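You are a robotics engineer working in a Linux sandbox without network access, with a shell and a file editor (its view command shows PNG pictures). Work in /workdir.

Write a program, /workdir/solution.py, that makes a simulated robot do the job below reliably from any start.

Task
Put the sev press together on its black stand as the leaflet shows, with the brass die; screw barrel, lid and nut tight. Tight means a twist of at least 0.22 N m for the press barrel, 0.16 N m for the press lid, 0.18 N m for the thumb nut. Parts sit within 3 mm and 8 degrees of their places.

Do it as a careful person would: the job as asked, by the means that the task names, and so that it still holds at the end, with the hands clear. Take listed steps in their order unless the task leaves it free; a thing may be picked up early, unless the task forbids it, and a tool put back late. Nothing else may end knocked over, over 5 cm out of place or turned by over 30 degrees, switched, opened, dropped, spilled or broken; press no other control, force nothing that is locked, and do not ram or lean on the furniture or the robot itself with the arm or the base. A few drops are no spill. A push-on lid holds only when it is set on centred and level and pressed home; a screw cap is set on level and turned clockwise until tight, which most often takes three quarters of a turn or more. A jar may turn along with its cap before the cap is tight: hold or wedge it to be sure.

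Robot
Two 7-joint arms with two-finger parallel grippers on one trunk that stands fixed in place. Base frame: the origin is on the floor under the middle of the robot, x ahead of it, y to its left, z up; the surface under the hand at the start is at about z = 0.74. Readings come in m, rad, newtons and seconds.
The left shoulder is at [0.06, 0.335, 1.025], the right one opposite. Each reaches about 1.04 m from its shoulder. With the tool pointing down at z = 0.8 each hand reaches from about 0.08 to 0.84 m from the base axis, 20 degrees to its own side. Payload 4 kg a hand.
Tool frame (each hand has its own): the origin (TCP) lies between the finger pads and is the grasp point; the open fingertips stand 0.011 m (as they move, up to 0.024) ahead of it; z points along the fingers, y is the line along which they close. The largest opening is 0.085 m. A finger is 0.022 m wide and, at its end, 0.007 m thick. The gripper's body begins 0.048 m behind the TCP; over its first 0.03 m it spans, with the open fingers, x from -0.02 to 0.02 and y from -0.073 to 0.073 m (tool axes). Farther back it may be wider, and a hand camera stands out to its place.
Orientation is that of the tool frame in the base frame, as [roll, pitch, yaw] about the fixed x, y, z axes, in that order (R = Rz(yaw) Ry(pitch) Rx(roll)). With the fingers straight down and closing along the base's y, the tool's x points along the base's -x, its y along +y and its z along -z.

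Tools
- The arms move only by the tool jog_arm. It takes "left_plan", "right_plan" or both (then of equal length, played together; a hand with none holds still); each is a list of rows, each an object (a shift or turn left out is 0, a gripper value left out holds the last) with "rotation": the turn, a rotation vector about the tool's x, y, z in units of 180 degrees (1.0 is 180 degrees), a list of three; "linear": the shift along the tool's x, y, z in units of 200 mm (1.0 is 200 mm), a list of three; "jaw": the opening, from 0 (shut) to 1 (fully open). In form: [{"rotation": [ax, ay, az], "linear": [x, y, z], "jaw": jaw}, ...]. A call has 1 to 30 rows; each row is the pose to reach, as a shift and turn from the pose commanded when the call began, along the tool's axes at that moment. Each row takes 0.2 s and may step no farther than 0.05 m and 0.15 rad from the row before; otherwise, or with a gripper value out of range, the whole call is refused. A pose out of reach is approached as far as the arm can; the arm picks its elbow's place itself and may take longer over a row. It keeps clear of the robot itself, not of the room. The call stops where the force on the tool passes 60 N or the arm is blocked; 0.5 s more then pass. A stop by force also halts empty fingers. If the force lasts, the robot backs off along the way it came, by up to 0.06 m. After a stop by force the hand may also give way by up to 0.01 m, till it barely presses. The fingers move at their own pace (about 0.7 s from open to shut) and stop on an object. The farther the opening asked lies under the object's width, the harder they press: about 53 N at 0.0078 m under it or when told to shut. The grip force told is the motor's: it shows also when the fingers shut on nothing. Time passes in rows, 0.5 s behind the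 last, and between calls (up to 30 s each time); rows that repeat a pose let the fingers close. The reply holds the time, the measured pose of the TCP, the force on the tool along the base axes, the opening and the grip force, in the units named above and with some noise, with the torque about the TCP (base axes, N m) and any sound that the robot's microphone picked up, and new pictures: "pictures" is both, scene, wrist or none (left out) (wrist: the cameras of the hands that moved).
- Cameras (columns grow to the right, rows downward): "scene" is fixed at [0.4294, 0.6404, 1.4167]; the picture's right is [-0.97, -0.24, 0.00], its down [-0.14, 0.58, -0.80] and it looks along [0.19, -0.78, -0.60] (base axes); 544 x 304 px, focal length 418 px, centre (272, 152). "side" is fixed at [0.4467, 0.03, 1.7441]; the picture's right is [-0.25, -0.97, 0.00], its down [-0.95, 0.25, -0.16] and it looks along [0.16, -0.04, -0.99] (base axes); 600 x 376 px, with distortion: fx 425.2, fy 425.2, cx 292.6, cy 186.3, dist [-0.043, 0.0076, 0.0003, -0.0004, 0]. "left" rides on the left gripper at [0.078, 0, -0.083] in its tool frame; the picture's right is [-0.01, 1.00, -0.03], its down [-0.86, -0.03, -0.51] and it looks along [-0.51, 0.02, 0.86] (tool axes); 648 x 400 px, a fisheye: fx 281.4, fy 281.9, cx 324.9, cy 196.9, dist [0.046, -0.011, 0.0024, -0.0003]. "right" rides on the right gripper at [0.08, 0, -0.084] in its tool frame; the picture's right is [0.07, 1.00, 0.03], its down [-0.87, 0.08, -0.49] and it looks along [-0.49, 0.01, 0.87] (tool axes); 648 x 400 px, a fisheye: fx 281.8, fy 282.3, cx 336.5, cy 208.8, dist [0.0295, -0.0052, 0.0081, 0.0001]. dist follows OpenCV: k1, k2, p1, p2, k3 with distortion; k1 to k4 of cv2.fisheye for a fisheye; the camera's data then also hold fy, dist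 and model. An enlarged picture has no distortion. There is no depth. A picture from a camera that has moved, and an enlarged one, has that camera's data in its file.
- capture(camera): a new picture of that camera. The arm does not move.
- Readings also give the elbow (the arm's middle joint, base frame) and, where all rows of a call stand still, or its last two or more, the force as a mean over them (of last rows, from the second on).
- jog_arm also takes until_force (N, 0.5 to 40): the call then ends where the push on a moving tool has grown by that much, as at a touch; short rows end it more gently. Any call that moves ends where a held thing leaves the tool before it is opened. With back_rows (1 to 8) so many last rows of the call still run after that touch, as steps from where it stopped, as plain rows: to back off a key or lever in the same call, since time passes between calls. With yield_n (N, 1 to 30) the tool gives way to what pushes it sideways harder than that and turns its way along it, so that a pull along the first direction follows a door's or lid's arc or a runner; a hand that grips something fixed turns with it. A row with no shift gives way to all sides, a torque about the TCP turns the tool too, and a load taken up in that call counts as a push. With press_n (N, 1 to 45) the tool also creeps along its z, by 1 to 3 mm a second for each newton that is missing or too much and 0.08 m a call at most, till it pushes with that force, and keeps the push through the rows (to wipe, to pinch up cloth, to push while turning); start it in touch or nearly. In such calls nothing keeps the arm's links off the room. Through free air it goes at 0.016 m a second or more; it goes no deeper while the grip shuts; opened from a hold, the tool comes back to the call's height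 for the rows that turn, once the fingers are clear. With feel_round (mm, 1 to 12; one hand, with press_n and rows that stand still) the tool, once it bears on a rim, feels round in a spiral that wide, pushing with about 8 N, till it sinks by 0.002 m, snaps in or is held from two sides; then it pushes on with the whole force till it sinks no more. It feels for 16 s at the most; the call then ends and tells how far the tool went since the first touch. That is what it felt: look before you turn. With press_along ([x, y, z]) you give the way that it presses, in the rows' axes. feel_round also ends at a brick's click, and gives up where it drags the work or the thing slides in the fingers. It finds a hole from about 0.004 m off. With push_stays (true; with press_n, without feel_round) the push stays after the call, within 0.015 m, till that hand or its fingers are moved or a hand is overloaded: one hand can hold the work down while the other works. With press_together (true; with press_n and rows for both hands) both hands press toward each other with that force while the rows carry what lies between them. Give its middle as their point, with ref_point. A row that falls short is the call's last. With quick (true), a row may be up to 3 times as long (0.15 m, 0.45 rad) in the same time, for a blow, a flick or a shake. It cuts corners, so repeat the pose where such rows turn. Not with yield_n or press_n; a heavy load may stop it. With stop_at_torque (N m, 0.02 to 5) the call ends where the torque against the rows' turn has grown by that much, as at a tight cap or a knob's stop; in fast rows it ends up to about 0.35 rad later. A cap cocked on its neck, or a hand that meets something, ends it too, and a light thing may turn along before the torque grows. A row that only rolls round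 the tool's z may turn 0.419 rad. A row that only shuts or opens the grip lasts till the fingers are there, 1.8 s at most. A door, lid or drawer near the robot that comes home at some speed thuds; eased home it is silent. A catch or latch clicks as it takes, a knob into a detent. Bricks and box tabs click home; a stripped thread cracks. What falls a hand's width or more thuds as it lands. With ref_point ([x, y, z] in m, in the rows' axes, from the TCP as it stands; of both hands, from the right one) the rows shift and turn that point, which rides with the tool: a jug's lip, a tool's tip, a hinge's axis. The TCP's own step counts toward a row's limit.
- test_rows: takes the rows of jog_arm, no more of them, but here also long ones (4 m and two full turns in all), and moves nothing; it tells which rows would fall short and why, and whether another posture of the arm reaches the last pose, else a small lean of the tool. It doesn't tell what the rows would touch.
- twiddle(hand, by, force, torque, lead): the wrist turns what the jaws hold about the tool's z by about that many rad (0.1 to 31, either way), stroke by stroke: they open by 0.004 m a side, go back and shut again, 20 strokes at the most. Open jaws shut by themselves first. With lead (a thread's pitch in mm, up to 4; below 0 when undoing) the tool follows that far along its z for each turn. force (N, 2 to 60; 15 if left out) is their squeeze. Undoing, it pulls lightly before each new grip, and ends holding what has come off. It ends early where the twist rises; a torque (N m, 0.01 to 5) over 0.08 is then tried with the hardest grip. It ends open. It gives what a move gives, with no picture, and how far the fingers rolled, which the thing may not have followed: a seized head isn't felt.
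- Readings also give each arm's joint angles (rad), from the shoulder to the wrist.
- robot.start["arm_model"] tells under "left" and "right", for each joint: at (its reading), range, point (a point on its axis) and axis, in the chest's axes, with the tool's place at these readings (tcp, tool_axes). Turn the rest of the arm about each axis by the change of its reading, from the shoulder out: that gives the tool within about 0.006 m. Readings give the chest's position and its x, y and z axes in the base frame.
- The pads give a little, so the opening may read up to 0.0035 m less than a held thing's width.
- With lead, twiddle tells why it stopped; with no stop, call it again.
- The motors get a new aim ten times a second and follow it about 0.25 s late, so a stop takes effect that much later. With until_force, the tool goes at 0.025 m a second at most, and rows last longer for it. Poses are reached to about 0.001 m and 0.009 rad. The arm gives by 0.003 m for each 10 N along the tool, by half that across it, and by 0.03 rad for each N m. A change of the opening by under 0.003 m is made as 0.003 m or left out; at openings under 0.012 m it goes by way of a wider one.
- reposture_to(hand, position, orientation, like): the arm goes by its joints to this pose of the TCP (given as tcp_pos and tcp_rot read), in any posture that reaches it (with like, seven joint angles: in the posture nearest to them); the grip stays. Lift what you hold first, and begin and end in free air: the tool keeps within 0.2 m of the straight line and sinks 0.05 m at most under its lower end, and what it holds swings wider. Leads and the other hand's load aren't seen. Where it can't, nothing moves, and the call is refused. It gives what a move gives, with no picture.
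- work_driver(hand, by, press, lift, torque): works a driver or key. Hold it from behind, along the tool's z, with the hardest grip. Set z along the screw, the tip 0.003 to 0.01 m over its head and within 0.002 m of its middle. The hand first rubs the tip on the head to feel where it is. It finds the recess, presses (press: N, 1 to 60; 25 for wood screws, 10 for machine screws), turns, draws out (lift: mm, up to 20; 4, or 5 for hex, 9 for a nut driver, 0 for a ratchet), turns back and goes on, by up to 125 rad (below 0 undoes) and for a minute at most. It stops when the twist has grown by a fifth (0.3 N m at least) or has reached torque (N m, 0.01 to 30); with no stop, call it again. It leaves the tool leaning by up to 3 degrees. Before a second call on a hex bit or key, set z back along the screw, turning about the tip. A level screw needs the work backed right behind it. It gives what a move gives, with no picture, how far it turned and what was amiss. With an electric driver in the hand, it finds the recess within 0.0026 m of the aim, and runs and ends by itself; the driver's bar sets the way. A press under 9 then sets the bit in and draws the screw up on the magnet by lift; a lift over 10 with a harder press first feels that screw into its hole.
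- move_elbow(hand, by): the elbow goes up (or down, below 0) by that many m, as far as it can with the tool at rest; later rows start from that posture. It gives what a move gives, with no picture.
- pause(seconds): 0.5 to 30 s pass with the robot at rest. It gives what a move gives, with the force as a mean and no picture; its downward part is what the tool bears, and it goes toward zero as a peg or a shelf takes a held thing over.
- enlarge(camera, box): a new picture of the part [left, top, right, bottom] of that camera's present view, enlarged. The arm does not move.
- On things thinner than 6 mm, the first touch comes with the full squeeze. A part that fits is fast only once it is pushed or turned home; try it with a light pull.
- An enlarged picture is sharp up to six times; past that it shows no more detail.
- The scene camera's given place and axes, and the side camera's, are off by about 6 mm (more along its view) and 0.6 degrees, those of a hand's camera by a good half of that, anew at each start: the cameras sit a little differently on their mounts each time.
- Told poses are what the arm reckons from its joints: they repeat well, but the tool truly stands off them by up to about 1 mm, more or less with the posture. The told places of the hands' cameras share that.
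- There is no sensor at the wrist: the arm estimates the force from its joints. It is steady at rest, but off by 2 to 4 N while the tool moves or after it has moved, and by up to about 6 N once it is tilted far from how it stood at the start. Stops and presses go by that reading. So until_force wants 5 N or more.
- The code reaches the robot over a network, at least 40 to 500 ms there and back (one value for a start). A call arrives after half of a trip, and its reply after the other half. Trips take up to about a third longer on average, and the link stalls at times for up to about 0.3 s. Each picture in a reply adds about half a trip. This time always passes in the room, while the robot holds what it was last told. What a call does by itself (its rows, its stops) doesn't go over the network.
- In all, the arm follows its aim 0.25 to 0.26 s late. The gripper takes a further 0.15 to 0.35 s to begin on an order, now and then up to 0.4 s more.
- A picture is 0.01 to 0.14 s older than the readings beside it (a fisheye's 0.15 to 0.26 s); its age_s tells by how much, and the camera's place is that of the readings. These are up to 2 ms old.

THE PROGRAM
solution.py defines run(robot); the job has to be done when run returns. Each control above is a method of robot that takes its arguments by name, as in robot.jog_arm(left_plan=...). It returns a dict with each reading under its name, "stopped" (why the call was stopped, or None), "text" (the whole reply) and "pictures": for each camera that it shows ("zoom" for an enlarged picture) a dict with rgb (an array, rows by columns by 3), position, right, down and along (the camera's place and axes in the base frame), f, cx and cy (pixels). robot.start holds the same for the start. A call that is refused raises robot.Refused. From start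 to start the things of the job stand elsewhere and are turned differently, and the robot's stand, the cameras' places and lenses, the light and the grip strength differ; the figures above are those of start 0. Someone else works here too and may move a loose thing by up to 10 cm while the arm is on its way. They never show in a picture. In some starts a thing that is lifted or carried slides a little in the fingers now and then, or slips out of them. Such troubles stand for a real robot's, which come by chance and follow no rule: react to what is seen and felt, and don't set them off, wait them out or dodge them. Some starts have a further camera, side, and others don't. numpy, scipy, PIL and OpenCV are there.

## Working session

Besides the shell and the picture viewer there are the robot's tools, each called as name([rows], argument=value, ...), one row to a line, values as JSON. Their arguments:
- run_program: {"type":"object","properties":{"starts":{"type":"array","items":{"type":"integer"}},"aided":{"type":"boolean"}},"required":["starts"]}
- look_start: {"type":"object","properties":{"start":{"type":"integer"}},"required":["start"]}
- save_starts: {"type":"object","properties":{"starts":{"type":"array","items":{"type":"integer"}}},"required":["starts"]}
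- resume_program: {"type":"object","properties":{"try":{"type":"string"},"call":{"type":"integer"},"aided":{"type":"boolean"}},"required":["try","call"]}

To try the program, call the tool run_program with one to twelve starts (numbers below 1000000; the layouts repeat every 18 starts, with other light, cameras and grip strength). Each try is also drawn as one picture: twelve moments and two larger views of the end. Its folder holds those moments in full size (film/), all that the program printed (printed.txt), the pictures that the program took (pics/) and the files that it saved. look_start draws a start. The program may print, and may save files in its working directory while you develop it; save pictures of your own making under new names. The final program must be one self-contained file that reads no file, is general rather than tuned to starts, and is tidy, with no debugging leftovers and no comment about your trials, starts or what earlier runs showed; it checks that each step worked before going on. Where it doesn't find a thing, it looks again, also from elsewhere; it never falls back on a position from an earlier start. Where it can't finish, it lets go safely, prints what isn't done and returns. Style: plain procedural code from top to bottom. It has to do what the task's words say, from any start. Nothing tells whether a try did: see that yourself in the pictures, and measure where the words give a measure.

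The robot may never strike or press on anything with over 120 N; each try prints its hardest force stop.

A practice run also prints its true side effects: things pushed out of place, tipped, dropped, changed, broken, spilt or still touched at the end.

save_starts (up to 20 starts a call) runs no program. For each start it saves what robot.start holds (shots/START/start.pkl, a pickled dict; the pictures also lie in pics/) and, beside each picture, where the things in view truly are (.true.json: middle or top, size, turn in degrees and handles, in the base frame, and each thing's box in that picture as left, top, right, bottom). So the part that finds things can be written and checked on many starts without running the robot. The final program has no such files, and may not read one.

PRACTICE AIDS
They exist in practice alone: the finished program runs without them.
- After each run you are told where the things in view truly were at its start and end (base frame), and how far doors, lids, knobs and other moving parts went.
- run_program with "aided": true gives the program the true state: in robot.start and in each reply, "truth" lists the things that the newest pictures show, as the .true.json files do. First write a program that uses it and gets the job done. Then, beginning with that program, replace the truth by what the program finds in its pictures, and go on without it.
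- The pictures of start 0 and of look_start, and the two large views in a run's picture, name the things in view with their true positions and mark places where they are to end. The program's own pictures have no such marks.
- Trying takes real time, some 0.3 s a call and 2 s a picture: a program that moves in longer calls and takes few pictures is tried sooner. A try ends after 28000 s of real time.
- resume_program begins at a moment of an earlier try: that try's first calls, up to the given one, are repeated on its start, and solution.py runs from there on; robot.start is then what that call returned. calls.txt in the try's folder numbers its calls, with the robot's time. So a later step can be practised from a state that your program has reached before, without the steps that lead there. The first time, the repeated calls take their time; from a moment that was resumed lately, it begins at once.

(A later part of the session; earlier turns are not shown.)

```bash
cd /workdir; grep -c heard runs/044_start216/log.txt; cat exp/nut.py | head -50; sed -n '/c117 /,/c25[0-9] /p' runs/044_start221/log.txt | grep -v "straighten\|settle\|guess" | cut -c1-150 | head -48
```

```text
0

_slide_on=slide_on; _ASK=[1]
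def slide_on(hand,heading):
    hold=S.holds[hand]
    if hold.name=='ring' and _ASK:
        _ASK.pop(); a=S.read['t']*7; off=toward(a)*(.005+.005*(a%1))
        travel(hand,upright_at(hold,S.axis[hand]+UP*.12+off,heading)); lower(hand,.026); note('ASKEW',off*1000); return
    _slide_on(hand,heading)
_screw=screw
def screw(hand,part):
    if part.name!='nut': return _screw(hand,part)
    name, kind, axis, other = part.name, PARTS[part.name], S.axis[hand], OTHER[hand]
    part.place = axis + UP * (kind.rest if part.height > kind.rest - 0.003 else max(part.height, kind.home))
    part.turn = LEVEL
    first, last, lean = best_stroke(hand, part)
    part = reach_for(hand, part, grasp_pose(part, (first + last) / 2, lean))
    part.place[2] = axis[2] + kind.home - 0.0012
    lead=kind.pitch/(2*np.pi); st=SimpleNamespace(turned=0,squeeze=.004)
    def pose_at(heading): return shifted(grasp_pose(part, heading, lean), UP * lead * (heading - last))
    def wrench(): return np.array([[S.read[w+"_torque"][2], np.cross(tool(w)[0] - part.place, S.read[w + "_ft_force"])[2]] for w in (hand,other)]).ravel()
    def stroke(tag,force,rows=17,look=True,**k):
        play({hand: [pose_at(pose[3]) for pose in steps(pose_of(hand), [pose_at(first)] * 2)]})
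        grip(hand, kind.width - (.012 if force>60 else st.squeeze))
        if force<=60: st.squeeze=np.clip(st.squeeze*force/max(force_of(hand),3),.002,.012)
        play({hand: [pose_at(heading) for heading in np.linspace(first, last, rows+1)[1:]]},**k)
        st.turned+=first-last; w=wrench(); F=force_of(hand); g=gap_of(hand)
        if look: call('pause',seconds=1); w2=wrench()
        grip(hand, kind.width + 0.011)
        if look:
            call('pause',seconds=1); w0=wrench(); close_view(hand,part.place,.07)
            note('EXP',tag,round(st.turned),F,g,(w-w0).round(2),(w2-w0).round(2),*[_TRUTH.get(n,{}).get('yaw') for n in('nut','plunger','handle','washer')],_TRUTH.get('nut',{}).get('foot_top_z'),_TRUTH.get('handle',{}).get('tilt'))
    while st.turned<33: stroke('run',22,look=False)
    while st.turned<47: stroke('run',22)
    grip(other,.026)
    for _ in range(5): stroke('loose',22)
    for _ in range(3): stroke('quick',22,6,quick=True)
    for _ in range(2): stroke('slow',22,60)
    for _ in range(2): stroke('same',22)
    st.squeeze=min(st.squeeze*35/22,.012)
    for _ in range(3): stroke('35',35)
    for _ in range(2): stroke('max',99)
    release(hand, open_gap(name))
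c117 v58 t265    >> ['heard: thud', 'stopped in row 10 (right hand): the held thing left the tool; the commanded pose is now the measured one']
c117 v58 t265 TROUBLE a part has slipped out of the fingers
c122 v58 t276 ===== ring real 688 cpu 113
c125 v59 t281    true ring [0.627, -0.083, 0.743] 170 -39
c128 v60 t283 not on press ring 0.5602
c153 v62 t318 not on press ring 0.5737
c165 v72 t362 inspect ring [0.8479] 0 [0.6278 -0.0824 0.7395] -0.0002 0.9156
c165 v72 t362 plan ring True right 1.037 [0.61 -0.07 0.76 1.22 -0 0] [0.67 -0.01 0.88 1.47 -0 0] 0.0288
c173 v74 t368 on press die 0.8078 [0.13 -1.04 80.87] 0.0107 -0
c176 v75 t373 last look ring False 0.429 [-1.02 -2.68 0.02]
c180 v76 t378    true ring [0.626, -0.085, 0.743] 171 -44
c180 v76 t378   first 0.5818 [-0.63 -0.68 -4.95] -0.0082 0.0059 96
c183 v77 t381    true ring [0.716, -0.048, 0.861] 171 -30
c183 v77 t381 aim die 0.7617 [-0.0934 -0.6549 0.295]
c186 v79 t382    true ring [0.694, -0.004, 0.861] 171 -30
c186 v79 t382 load ring 0.5133 0.5275 0.0059 96.2
c186 v79 t382   raw change [-1.17 0.98 2.01] -0.0023
c186 v79 t382   change [0.0644 0.6263 0.5184] -0.0023
c186 v79 t382   mid [0.6958 -0.0089 0.8571]
c188 v79 t386 down ring 0 0.0907 True [-0.8, 1.0, 0.9]
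c191 v79 t390 down ring 1 0.0907 True [-0.5, 1.0, -0.1]
c194 v79 t393 down ring 2 0.0907 True [0.8, 0.5, 0.5]
c197 v79 t396 down ring 3 0.0905 True [-0.6, 2.0, 1.7]
c200 v79 t399 down ring 4 0.091 True [-1.1, -1.1, 0.5]
c203 v79 t403 down ring 5 0.0907 True [-0.7, 0.3, -0.4]
c206 v79 t406 down ring 6 0.091 True [0.8, 1.6, 0.6]
c209 v79 t409 down ring 7 0.091 True [-0.5, -0.2, 1.2]
c212 v79 t412 down ring 8 0.0906 True [-0.3, -0.1, 1.4]
c218 v80 t417    true ring [0.716, -0.048, 0.86] 172 -29
c218 v80 t417 aim die 0.7386 [0.4084 0.1399 0.3028]
c219 v81 t417    true ring [0.716, -0.048, 0.861] 172 -29
c221 v82 t418    true ring [0.694, -0.003, 0.861] 173 -29
c221 v82 t418 load ring 0.5505 0.5804 0.0059 96.2
c221 v82 t418   raw change [-0.86 0.77 2.77] -0.0138
c221 v82 t418   change [0.24 0.45 1.43] -0.0138
c221 v82 t418   mid [0.6962 -0.0084 0.8566]
c223 v82 t422 down ring 0 0.0896 True [-0.6, 1.6, 0.4]
c226 v82 t425 down ring 1 0.0897 True [0.0, 1.0, 1.2]
c229 v82 t429 down ring 2 0.0896 True [1.7, 1.8, 0.0]
c232 v82 t432 down ring 3 0.0896 True [-0.1, 1.9, 0.7]
c235 v82 t435 down ring 4 0.0897 True [-1.2, 0.9, 1.3]
c238 v82 t438 down ring 5 0.0895 True [1.0, 1.5, 1.0]
c241 v82 t442 down ring 6 0.0895 True [0.3, 0.4, -0.1]
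c244 v82 t445 down ring 7 0.0896 True [-0.2, 1.7, 1.1]
c247 v82 t448 down ring 8 0.0895 True [-0.4, 1.5, 0.5]
c250 v82 t451 TROUBLE the ring would not go on
```

```bash
cd /workdir && grep -E "stroke|TROUBLE|true (lid|nut)|on press (lid|nut)|last look (lid|nut)" runs/044_start225/log.txt | awk '{ if ($4!="stroke" || $5 ~ /\[/) printf "\n%s ",$0; else printf "%s:%.2f(%d) ",$5,$7,$8}' | cut -c1-900 | tail -n 28
```

```text
c324 v113 t757    true lid [0.648, 0.098, 1.021] 0 176 
c326 v114 t759    true lid [0.675, 0.057, 1.02] 0 176 
c337 v115 t781    true lid [0.676, 0.056, 0.929] 0 176 
c340 v116 t784 on press lid 0.8631 [0.82 -0.22 183.4] 0.0514 -0.0005 
c341 v116 t789 stroke [-2.26 0.58 -1.42 0.5] 
c343 v117 t794 last look lid False 0.7043 [-0.3376 -0.1087 -0.3723] 2:-0.11(30) 4:-0.00(37) 6:0.08(36) 8:0.14(30) 10:0.10(26) 12:0.07(36) 14:-0.05(35) 16:0.42(27) 18:-0.00(37) 20:-0.20(36) 22:-0.01(37) 24:0.01(28) 26:0.12(35) 
c403 v117 t965 TROUBLE the fingers have slid off the lid 
c411 v118 t985    true lid [0.676, 0.056, 0.922] 0 -10 
c414 v119 t988 on press lid 0.8645 [0.21 0.24 176.2] 0.0203 -0.0003 
c415 v119 t994 stroke [-2.3 1.56 -0.44 0.5] 
c417 v120 t998 last look lid False 0.6766 [0.4619 0.0237 -0.219] 2:0.45(30) 4:0.79(43) 6:0.51(29) 
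c443 v122 t1049 on press lid 0.8499 [-0.19 0.13 176.8] 0.0241 -0.0011 
c589 v184 t1333    true nut [0.627, 0.181, 0.741] 0 124 
c597 v186 t1345 last look nut False 0.7604 [-0.6992 -0.4956 -0.0351] 
c607 v188 t1360    true nut [0.65, 0.097, 1.017] 0 93 
c610 v190 t1363    true nut [0.677, 0.056, 1.017] 0 93 
c618 v191 t1375    true nut [0.676, 0.057, 0.984] 0 92 
c621 v192 t1378 on press nut 0.7113 [0.32 0.55 242.7] 0.0224 0 
c631 v192 t1401 stroke [-1.34 -0.22 -1.82 0.5] 
c634 v193 t1408    true nut [0.676, 0.057, 0.984] 0 93 
c634 v193 t1408 last look nut False 0.6538 [0.1373 0.5606 0.0166] 1.6:0.02(29) 3.2:-0.01(35) 4.8:0.01(36) 6.4:0.10(35) 8:0.02(36) 9.6:0.06(35) 11.2:0.03(35) 12.8:0.07(33) 14.4:-0.09(34) 16:0.01(36) 17.6:0.11(34) 19.2:0.15(35) 20.8:0.07(36) 22.4:0.05(34) 24:0.02(35) 25.6:0.05(34) 27.2:-0.05(35) 28.8:-0.00(34) 30.4:0.04(35) 32:-0.04(35) 33.6:-0.01(36) 35.2:0.12(33) 36.8:-0.07(35) 38.4:0.08(39) 40:0.11(36) 41.6:0.18(35) 43.2:0.07(36) 44.8:0.17(36) 46.4:0.19(36) 48:0.14(34) 49.6:0.16(36) 51.2:0.10(90) 52.8:-0.04(89) 54.4:-0.00(89) 56:-0.02(89) 57.6:-0.02(89) 59.2:-0.04(89) 60.8:0.06(89) 
c791 v193 t1830 TROUBLE the nut did not come tight 
c801 v194 t1855    true nut [0.676, 0.056, 0.976] 0 86 
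c804 v195 t1858 on press nut 0.6893 [0.15 -0.11 235.1] 0.0252 -0.0001 
c814 v195 t1882 stroke [-1.41 -0.22 -1.62 0.5] 
c818 v196 t1889 last look nut False 0.7063 [-0.3492 0.0633 0.0048] 1.4:-0.02(28) 2.8:0.31(38) 4.2:0.31(37) 5.6:0.27(36) 
c851 v197 t1964    true nut [0.676, 0.057, 0.976] 0 23 
c854 v198 t1967 on press nut 0.6706 [0.07 0.52 235.4] 0.0242 -0.0003 
```

```bash
cd /workdir && ls && wc -l src/* && cat src/h_steps.py
```

```text
exp
mk.sh
pics
runs
shots
solution.py
src
start0
tools
  287 src/a_motion.py
  113 src/b_vision.py
  167 src/c_shapes.py
  195 src/d_room.py
  109 src/e_find.py
  299 src/f_parts.py
  256 src/g_plan.py
  420 src/h_steps.py
  198 src/i_job.py
 2044 total


# ---------------------------------------------------------------- taking parts and setting them down

def settle(hand, pose, point=np.zeros(3)):
    """Goes to a pose nearby, and corrects it till a point that rides with the tool is in its place."""
    wanted = placed(pose, point)
    for _ in range(4):
        if move(hand, pose, pose, step=0.02)["stopped"]:
            raise Trouble(f"the {hand} arm was stopped: {S.read['stopped']}")
        place, turn = tool(hand)
        miss = wanted - place - turn @ point
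        if np.linalg.norm(miss) < 0.0004:
            break
        pose = shifted(pose, np.clip(miss, -0.003, 0.003))
    note("settle", _, miss * 1000)


def lower(hand, by, step=0.002):
    """Goes straight down, no farther than the first touch."""
    return move(hand, shifted(pose_of(hand), -UP * by), step=step, until_force=7)["stopped"]


def reach_for(hand, part, pose):
    """Brings the open fingers round a part, after a last look from just above it. Returns the part as seen then."""
    name = part.name
    over_top = points_of(part)[:, 2].max() + 0.008 - placed(pose, hand_points(open_gap(name)))[:, 2].min()
    clear = within_reach(hand, shifted(pose, UP * max(over_top, HOVER)))
    travel(hand, clear, open_gap(name))
    blocked = over_top > HOVER and move(hand, shifted(pose, UP * HOVER), step=0.005, until_force=10)["stopped"]
    view = close_view(hand, middle_of(part), max(part.stance[2:]) / 2 + margin_of(name))
    seen = locate([view], name, part.place, part.turn, 0.005, [0.003, 0.003, 0.0003, 0.002, 0.002, 0.02])
    seen.stance, seen.floor = part.stance, part.floor
    note("last look", name, blocked, seen.score, (seen.place - part.place) * 1000)
    if blocked or seen.score < 0.7 * PARTS[name].sure:
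        move(hand, clear, step=0.01)
        raise Trouble(f"the {name} is no longer where it was")
    twist = wrap(twist_of(seen.turn) - twist_of(part.turn))
    settle(hand, shifted(grasp_pose(seen, pose[3] + twist, *pose[4:]), UP * 0.02))
    if lower(hand, 0.028, 0.001) if is_thin(part) else lower(hand, 0.02, 0.004):
        left = tool(hand)[0][2] - pose[2]
        note("  touched", left, S.read[hand + "_ft_force"])
        move(hand, shifted(pose_of(hand), UP * (0.0002 if is_thin(part) else 0.0007)))
        if left > 0.004:
            raise Trouble(f"the fingers met something on their way to the {name}")
    return seen


def load_view(hand):
    hold, (place, turn) = S.holds[hand], tool(hand)
    return close_view(hand, place + turn @ hold.middle, span_of(hold.name) / 2 + margin_of(hold.name) + 0.004)


def see_load(hand, views, reach, twists):
    """How a part seems to lie in the fingers, in views that the hand took wherever it was."""
    hold, (place, turn) = S.holds[hand], tool(hand)
    for view in views:
        carried = turn @ view.tool[1].T
        view.eye, view.axes, view.tool = place + carried @ (view.eye - view.tool[0]), carried @ view.axes, (place, turn)
    foot, own = load_at(hold, place, turn)
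    if hold.name == "buffer":
        own = own * [gap_of(hand) / PARTS["buffer"].width, 1.01, 1]
    slack = [0.002, 0.002, 0.0007, 0.002, 0.002, 0.015]
    part = locate(views, hold.name, foot, own, reach, slack, twists, frame=turn[:, [2, 0, 1]])
    seen = hold_of(part, place, turn)
    seen.score = part.score
    return seen


def along_sight(hand, seen, expected, doubt):
    """Shifts a seen point in depth, which a camera tells poorly, to suit what is expected along each base axis."""
    sight = (seen - camera_on(hand)) / np.linalg.norm(seen - camera_on(hand))
    effect, miss = (tool(hand)[1] @ vector / doubt for vector in (sight, expected - seen))
    return seen + sight * (effect @ miss) / (effect @ effect + 0.004 ** -2)


def draw_out(hand, goal, gap):
    """Draws what the fingers have gripped out to a pose. If it is stuck, they open and go there without it."""
    if move(hand, shifted(pose_of(hand), UP * 0.002), goal, step=0.005, until_force=20)["stopped"]:
        S.stuck.append(tool(hand)[0])
        grip(hand, gap)
        S.holds.pop(hand, None)
        move(hand, goal, step=0.005, until_force=20)
        raise Trouble("what the fingers had gripped is stuck")


def take(hand, part, pose):
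    kind = PARTS[part.name]
    S.tried.append(pose)
    S.missed.append(part.place)
    part = reach_for(hand, part, pose)
    gap = grip(hand, kind.width - kind.squeeze)
    if part.name != "buffer" and not (-0.0045 < gap - kind.width < 0.003 and force_of(hand) > 3):
        raise Trouble(f"the fingers did not close on the {part.name}")
    S.missed.clear()
    hold = S.holds[hand] = hold_of(part, *tool(hand))
    hold.middle[1] = OFF_CENTRE.get(part.name, 0)
    hold.seen = see_load(hand, [load_view(hand)], 0.004, [0])
    note("  first", hold.seen.score, (hold.seen.middle - hold.middle) * 1000, hold.seen.lean - hold.lean, gap, S.read[hand + "_grip_force"])
    if hold.seen.score > 0.8 * kind.sure:
        hold.middle = along_sight(hand, hold.seen.middle, hold.middle, [0.0015, 0.0015, 0.0004])
    else:
        hold.seen.middle, hold.seen.lean = hold.middle, hold.lean
    if part.floor > S.table:
        draw_out(hand, shifted(pose_of(hand), UP * 0.02), hold.gap)


def check_load(hand, views):
    """Makes sure that a part is still in the fingers, and allows for how it has slid."""
    hold = S.holds[hand]
    seen, slid = see_load(hand, views, 0.003, [0]), see_load(hand, views, 0.014, np.linspace(-0.4, 0.4, 21))
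    note("load", hold.name, seen.score, slid.score, gap_of(hand), S.read[hand + "_grip_force"])
    if slid.score > seen.score + 0.1:
        seen = slid
    if seen.score < 0.6 * max(hold.seen.score, PARTS[hold.name].sure):
        raise Trouble(f"the {hold.name} does not show in the fingers")
    pads, swing = UP * (tip(gap_of(hand)) - 0.012), seen.lean - hold.seen.lean
    expected = pads + tilted(-swing) @ (hold.seen.middle - pads)
    note("  raw change", (seen.middle - hold.seen.middle) * 1000, swing)
    seen.middle = along_sight(hand, seen.middle, expected, [0.001, 0.001, 0.003])
    note("  change", (seen.middle - hold.seen.middle) * 1000, swing)
    hold.middle, hold.lean, hold.seen = hold.middle + seen.middle - hold.seen.middle, hold.lean + swing, seen
    note("  mid", tool(hand)[0] + tool(hand)[1] @ hold.middle)
    return hold


def release(hand, gap):
    """Opens the fingers and lifts them off a part."""
    grip(hand, gap)
    S.holds.pop(hand, None)
    move(hand, within_reach(hand, shifted(pose_of(hand), UP * HOVER)), step=0.015)


def set_down(hand):
    """Lays the held part on a free spot of the table."""
    hold = S.holds[hand]
    ends = sorted(ends_on_table(hand, hold), key=lambda end: end[0])
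    ends = [shifted(pose, UP * 0.02) for cost, pose in ends if cost < np.inf]
    end = next((end for end in ends if can_follow(hand, route(hand, pose_of(hand), end, riding(hand, hold.gap)))), None)
    note("set down", hold.name, end)
    if end is None:
        raise Trouble(f"there is no place to lay the {hold.name} down")
    travel(hand, end)
    lower(hand, 0.038)
    if end[5]:   # the lower finger is drawn out from under the part
        grip(hand, gap_of(hand) + 0.004)
        back = shifted(pose_of(hand), toward(end[3] - QUARTER) * 0.04 * np.sign(end[5]) + UP * 0.003)
        move(hand, back, np.r_[back[:3] + UP * HOVER, end[3:5], 0], step=0.005)
    release(hand, hold.gap)
    move(hand, within_reach(hand, shifted(pose_of(hand), UP * 0.15)))


def snatch(part):
    """Pinches a part that lies awkwardly, and draws it out. Returns the hand that has it."""
    for _, hand, start, pose, width in rough_grasps(part)[:40]:
        points, way = hand_points(width + 0.012), steps(start, [pose], 0.005)
        note("snatch", part.name, hand, pose, width, clearance(start, points))
        if clearance(start, points) > 0.004 and can_pass(hand, start, way, points):
            S.tried.append(pose)
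            travel(hand, start, width + 0.012)
            if play({hand: way}, until_force=7)["stopped"] or is_thin(part) and lower(hand, 0.006, 0.001):
                move(hand, shifted(pose_of(hand), UP * 0.0002))
            note("  at", (tool(hand)[0] - pose[:3]) * 1000, bool(S.read["stopped"]))
            soft = part.name == "buffer" or part.name == "ring" and width > 0.045
            gap = grip(hand, width * (0.7 if soft else 0.2))
            hold = hold_of(part, *tool(hand))
            hold.gap = max(width, gap) + 0.012
            note("  gap", gap, S.read[hand + "_grip_force"])
            draw_out(hand, start, hold.gap)
            if gap_of(hand) < 0.001 or not soft and force_of(hand) < 3:
                raise Trouble(f"the fingers missed the {part.name}")
            S.holds[hand] = hold
            return hand
    S.hemmed += [name for name, other in S.lying.items()
                 if name != part.name and apart(middle_of(other), part.place) < 0.17]
    raise Trouble(f"there is no way to take the {part.name}")


def foot_height(hand):
    return load_at(S.holds[hand], *tool(hand))[0][2] - S.axis[hand][2]


def downward(hand):
    return (-S.aim[hand][1][2]).tolist()


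def aim_point(hand, name):
    """The point of the table under the neck, die, barrel or stud that is to take a part."""
    guide, axis = PARTS[name].guide, S.axis[hand]
    if not guide:
        return np.r_[(axis + S.fitted.place)[:2] / 2, axis[2]]
    foot = axis + UP * (NECK if guide == "neck" else PARTS.get(guide, PARTS["plunger"]).home)
    view = close_view(hand, foot + UP * height_of(guide), 0.02 if guide == "stud" else 0.036)
    fit = locate([view], guide, foot, LEVEL, 0.004, [0.002, 0.002, 0.0002, 0.001, 0.001, 0.001])
    note("aim", guide, fit.score, (fit.place - foot) * 1000)
    return np.r_[fit.place[:2], axis[2]] if fit.score > 0.35 else axis


def turn_onto_square(hand, centre):
    """Turns the handle under a light push till it sinks over the plunger's square. Tells whether it did."""
    home = PARTS["handle"].home
    for _ in range(8):
        if foot_height(hand) < home + 0.011:
            lower(hand, foot_height(hand) - home)
            return True
        way = [swung(pose_of(hand), centre, -SIDE[hand] * 0.05 * k) for k in range(1, 6)]
        play({hand: way}, press_n=6, press_along=downward(hand))
        note("square", foot_height(hand), S.read["stopped"])
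    move(hand, shifted(pose_of(hand), UP * 0.002))
    play({hand: [swung(pose_of(hand), centre, SIDE[hand] * 0.1 * k) for k in range(1, 21)]})
    return False


def turn_along_stand(hand):
    """Turns the held handle as nearly along the stand as the arm allows."""
    pose, centre = pose_of(hand), load_at(S.holds[hand], *tool(hand))[0]
    angles = wrap(2 * (S.long_side - pose[3])) / 2 + np.arange(-20, 21) * np.pi / 18
    angles = angles[abs(angles) < 2]
    for angle in sorted(angles, key=lambda angle: abs(np.sin(pose[3] + angle - S.long_side)) + 0.03 * abs(angle)):
        way = [swung(pose, centre, part) for part in np.linspace(0, angle, 20)]
        lifted = shifted(way[-1], UP * HOVER)
        if strain(hand, lifted) < 1.2 and can_follow(hand, way + [lifted]):
            play({hand: way})
            return


def feel_down(hand, centre, end):
    """Lets the held part down to a height, trying to each side where it catches. Tells whether it got there."""
    name = S.holds[hand].name
    kind, middle = PARTS[name], pose_of(hand)
    beyond = 0.012 if kind.pitch else 0.003 * (name == "ring")   # these go on till they touch
    for tries, nudge in enumerate(NUDGES):
        lower(hand, foot_height(hand) - end + beyond)
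        note("down", name, tries, foot_height(hand), bool(S.read["stopped"]), S.read[hand + "_ft_force"])
        doubt = 0.001 * tries + (0.006 if name in ("barrel", "plunger", "buffer") else 0.0022)
        if foot_height(hand) < end + min(doubt, max((kind.entry - end) / 2, 0.0022)):
            return True
        if name == "handle" and foot_height(hand) < kind.entry - 0.008 and turn_onto_square(hand, centre):
            return True
        move(hand, shifted(pose_of(hand), UP * 0.003))
        middle[2:] = pose_of(hand)[2:]
        move(hand, shifted(middle, nudge))
    return False


def ease_to_middle(hand, name):
    """Eases a part that may hang askew to the middle, from two sides, so that it falls home."""
    kind, axis = PARTS[name], S.axis[hand]
    width = kind.width + 2 * OFF_CENTRE.get(name, 0) + 0.0006
    for swing in (0.75, -0.75):
        poses = [pads_on(axis, axis[2] + kind.home + kind.corner, width, bearing(hand, axis) + swing, lean)
                 for lean in (0.2, 0.35, 0.5)]
        pose = min(poses, key=lambda pose: strain(hand, shifted(pose, UP * HOVER)) + pose[4])
        travel(hand, shifted(pose, UP * HOVER), 0.08)
        settle(hand, shifted(pose, UP * 0.022))
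        if not lower(hand, 0.022, 0.004):
            grip(hand, width)
            aside = 0.0012 * axes(*pose[3:])[:, 1]
            move(hand, *(shifted(pose_of(hand), aside * sign) for sign in (1, -1, 0)), step=0.0005)
        release(hand, max(gap_of(hand), 0.066))


def slide_on(hand, heading):
    """Brings the held part over the press and lets it down till it rests there."""
    hold = S.holds[hand]
    name, kind = hold.name, PARTS[hold.name]
    above, aside = UP * (kind.entry + HOVER), spin(heading) @ [-0.042, SIDE[hand] * 0.026, 0]
    for _ in range(2):
        travel(hand, within_reach(hand, upright_at(hold, S.axis[hand] + above + aside, heading)))
        centre, first = aim_point(hand, name), load_view(hand)
        pose = upright_at(hold, centre + above, heading)
        move(hand, pose, pose, step=0.03)
        check_load(hand, [first, load_view(hand)])
        foot = load_at(hold, np.zeros(3), LEVEL)[0]
        settle(hand, upright_at(hold, centre + UP * (kind.entry + 0.005), heading), foot)
        if feel_down(hand, centre, kind.rest + LET_FALL.get(name, 0)):
            return
        move(hand, shifted(pose_of(hand), UP * (kind.entry + HOVER - foot_height(hand))), step=0.01)
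    raise Trouble(f"the {name} would not go on")


def is_there(views, part):
    """Tells a part from the bare press, whose neck has much the same outline as the die and the ring."""
    if part.score < {"barrel": 0.58, "stud": 0.36}.get(part.name, 0.47):
        return False
    if part.name == "die":
        floor = part.place + UP * 0.002 + level_shifts(0.014, 0.001)[None]
        return read_at(brass(views[0]), project(views[0], floor)).mean() > 0.5
    return part.name != "ring" or colour_share(views, part) > 0.68


def on_press(hand, name):
    """Looks for a part on the press. Returns it with its height, or None."""
    kind, axis = PARTS[name], S.axis[hand]
    top = axis + UP * (kind.rest + height_of(name))
    radius = {"barrel": 0.055, "plunger": 0.03}.get(name, span_of(name) / 2 + margin_of(name))
    park(OTHER[hand])
    views = look_closely(hand, top, radius, max(kind.entry + axis[2] - top[2], 0) + 0.17)
    shape, askew, caught = ("stud", 0.002, []) if name == "plunger" else (name, 0.05, [kind.entry])
    slack, twists = [0.003, 0.003, 0.003, askew, askew, 0.03], HALF_ROUND if name == "handle" else [0]
    fits = [locate(views, shape, axis + UP * height, LEVEL, 0.005, slack, twists)
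            for height in np.r_[kind.home:kind.rest + (0.021 if name == "handle" else 0.009):0.003, caught]]
    if name == "ring":   # it may hang askew over the die
        fits += [locate(views, name, axis + UP * (kind.rest + 0.003), tilted(tilt), 0.017, slack, ALL_ROUND)
                 for tilt in (0.35, 0.5, 0.65)]
    part = max((fit for fit in fits if is_there(views, fit)), key=lambda fit: fit.score, default=None)
    if not part:
        note("not on press", name, max(fit.score for fit in fits))
        return None
    part.name, part.floor, part.height = name, part.place[2], part.place[2] - axis[2]
    part.stance = next(stance for stance in LOOKS[name][1][::-1] if stance[0] == 0)
    note("on press", name, part.score, (part.place - axis) * 1000, np.arccos(part.turn[2, 2]), twist_of(part.turn))
    if name in ("handle", "nut"):
        home = axis + UP * PARTS["handle"].home
        handle = part if name == "handle" else locate(views, "handle", home, LEVEL, 0.003, LOOSE, HALF_ROUND)
        note("  handle", handle.score, np.degrees(twist_of(handle.turn) + QUARTER) % 180, np.degrees(S.long_side))
        if handle.score > 0.3:
            S.handle = twist_of(handle.turn) + QUARTER
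    return part


def seated(hand, part, height):
    return (part and part.height < height + (0.0025 if part.name == "die" else 0.004)
            and apart(part.place, S.axis[hand]) < 0.003 and part.turn[2, 2] > np.cos(0.1))


def eased_on_press(hand, name):
    """A part as it sits on the press, eased to the middle if need be, or None."""
    part = on_press(hand, name)
    hooked = part and part.turn[2, 2] < np.cos(0.25)
    if name in ("die", "ring", "plunger") and not hooked and not seated(hand, part, PARTS[name].rest):
        ease_to_middle(hand, name)
        part = on_press(hand, name)
    return part


# ---------------------------------------------------------------- screwing

TIGHT = {"barrel": 0.22, "lid": 0.16, "nut": 0.18}   # N m


def steady_handle(hand):
    """Grips the handle by its end and turns it along the stand."""
    axis = S.axis[hand] + UP * (PARTS["handle"].home + 0.009)
    now, wanted = (min((line, line + np.pi), key=lambda way: SIDE[hand] * np.sin(way))
                   for line in (S.handle, S.long_side))
    pose = pads_on(axis - toward(now) * 0.047, 0, 0.022, outward(hand, axis, now), 1.1)
    travel(hand, shifted(pose, UP * HOVER - toward(now) * 0.01), 0.04)
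    settle(hand, pose)
    if not 0.0175 < grip(hand, 0.016) < 0.026:
        raise Trouble("the fingers did not close on the handle")
    play({hand: [swung(pose_of(hand), axis, angle) for angle in np.linspace(0, wrap(wanted - now), 16)]})
    S.handle = wanted


def best_stroke(hand, part):
    """The headings between which the hand swings, and its lean."""
    points, other = hand_points(open_gap(part.name)), OTHER[hand]
    other_hand = cKDTree(placed(pose_of(other), hand_points(gap_of(other))))
    headings, strokes = bearing(hand, part.place) + OFF_BEARING, []
    for lean in (0.35, 0.5, 0.65):
        poses = [grasp_pose(part, heading, lean) for heading in headings]
        costs = [strain(hand, pose) + crowding(clearance(pose, points[points[:, 2] < -0.07]))
                 + crowding(other_hand.query(placed(pose, points[points[:, 2] < -0.02]))[0].min() - 0.015)
                 for pose in poses]
        strokes += [(max(costs[k:k + span + 1]) - 0.25 * span + abs(lean - 0.5), headings[k + span], headings[k], lean)
                    for span in range(3, 11) for k in range(len(headings) - span)]
    note("stroke", np.array(min(strokes)))
    if min(strokes)[0] == np.inf:
        raise Trouble(f"there is no room to turn the {part.name}")
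    return min(strokes)[1:]


def twist_on(hand, part):
    """The torque with which a part turns back against a hand, but for the readings' drift."""
    own, other = ((S.read[which + "_torque"] + np.cross(tool(which)[0] - part.place, S.read[which + "_ft_force"]))[2]
                  for which in (hand, OTHER[hand]))
    return (own - other) / 2 if part.name == "nut" else own   # the other hand holds against the nut


def screw(hand, part):
    """Turns a part clockwise till the pads slip on it, with enough twist in most of the last strokes."""
    name, kind, axis = part.name, PARTS[part.name], S.axis[hand]
    part.place = axis + UP * (kind.rest if part.height > kind.rest - 0.003 else max(part.height, kind.home))
    part.turn = LEVEL
    first, last, lean = best_stroke(hand, part)
    part = reach_for(hand, part, grasp_pose(part, (first + last) / 2, lean))
    part.place[2] = axis[2] + kind.home - 0.0012
    lead, turned, squeeze, twists = kind.pitch / (2 * np.pi), 0.0, 0.005, [0] * 9
    thread = (kind.rest - kind.home) / lead

    def pose_at(heading):
        return shifted(grasp_pose(part, heading, lean), UP * lead * (heading - last))

    while np.median(twists[-5:]) < TIGHT[name] + 0.05 and np.median(twists[-9:]) < TIGHT[name]:
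        if turned > thread + 22:
            reached = np.median(twists[-9:])
            if reached < TIGHT[name] / 2:
                raise Trouble(f"the {name} did not come tight")
            S.doubts.append(f"in the hardest grip the pads slip on the {name} at about {reached:.2f} N m")
            break
        play({hand: [pose_at(pose[3]) for pose in steps(pose_of(hand), [pose_at(first)] * 2)]})
        if np.linalg.norm(pose_of(hand) - pose_at(first)) > 0.02:
            raise Trouble(f"the {hand} arm fell short in swinging round the {name}")
        if abs(grip(hand, kind.width - squeeze) - kind.width) > 0.004 or force_of(hand) < 3:
            raise Trouble(f"the fingers did not close on the {name}")
        if name == "nut" and force_of(OTHER[hand]) < 3:
            raise Trouble("the handle has slipped out of the fingers")
        squeeze = 0.012 if turned > thread + 9 else np.clip(squeeze * 35 / force_of(hand), 0.004, 0.012)
        if play({hand: [pose_at(heading) for heading in np.linspace(first, last, 18)[1:]]})["stopped"]:
            raise Trouble(f"the {hand} arm was stopped while turning: {S.read['stopped']}")
        if gap_of(hand) < kind.width - 0.005:
            raise Trouble(f"the fingers have slid off the {name}")
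        turned += first - last
        loaded = twist_on(hand, part)
        note("stroke", turned, False, 0, force_of(hand), squeeze)
        grip(hand, kind.width + 0.011)
        twists.append(loaded - twist_on(hand, part))
        note("twist", twists[-1])
    release(hand, open_gap(name))
```

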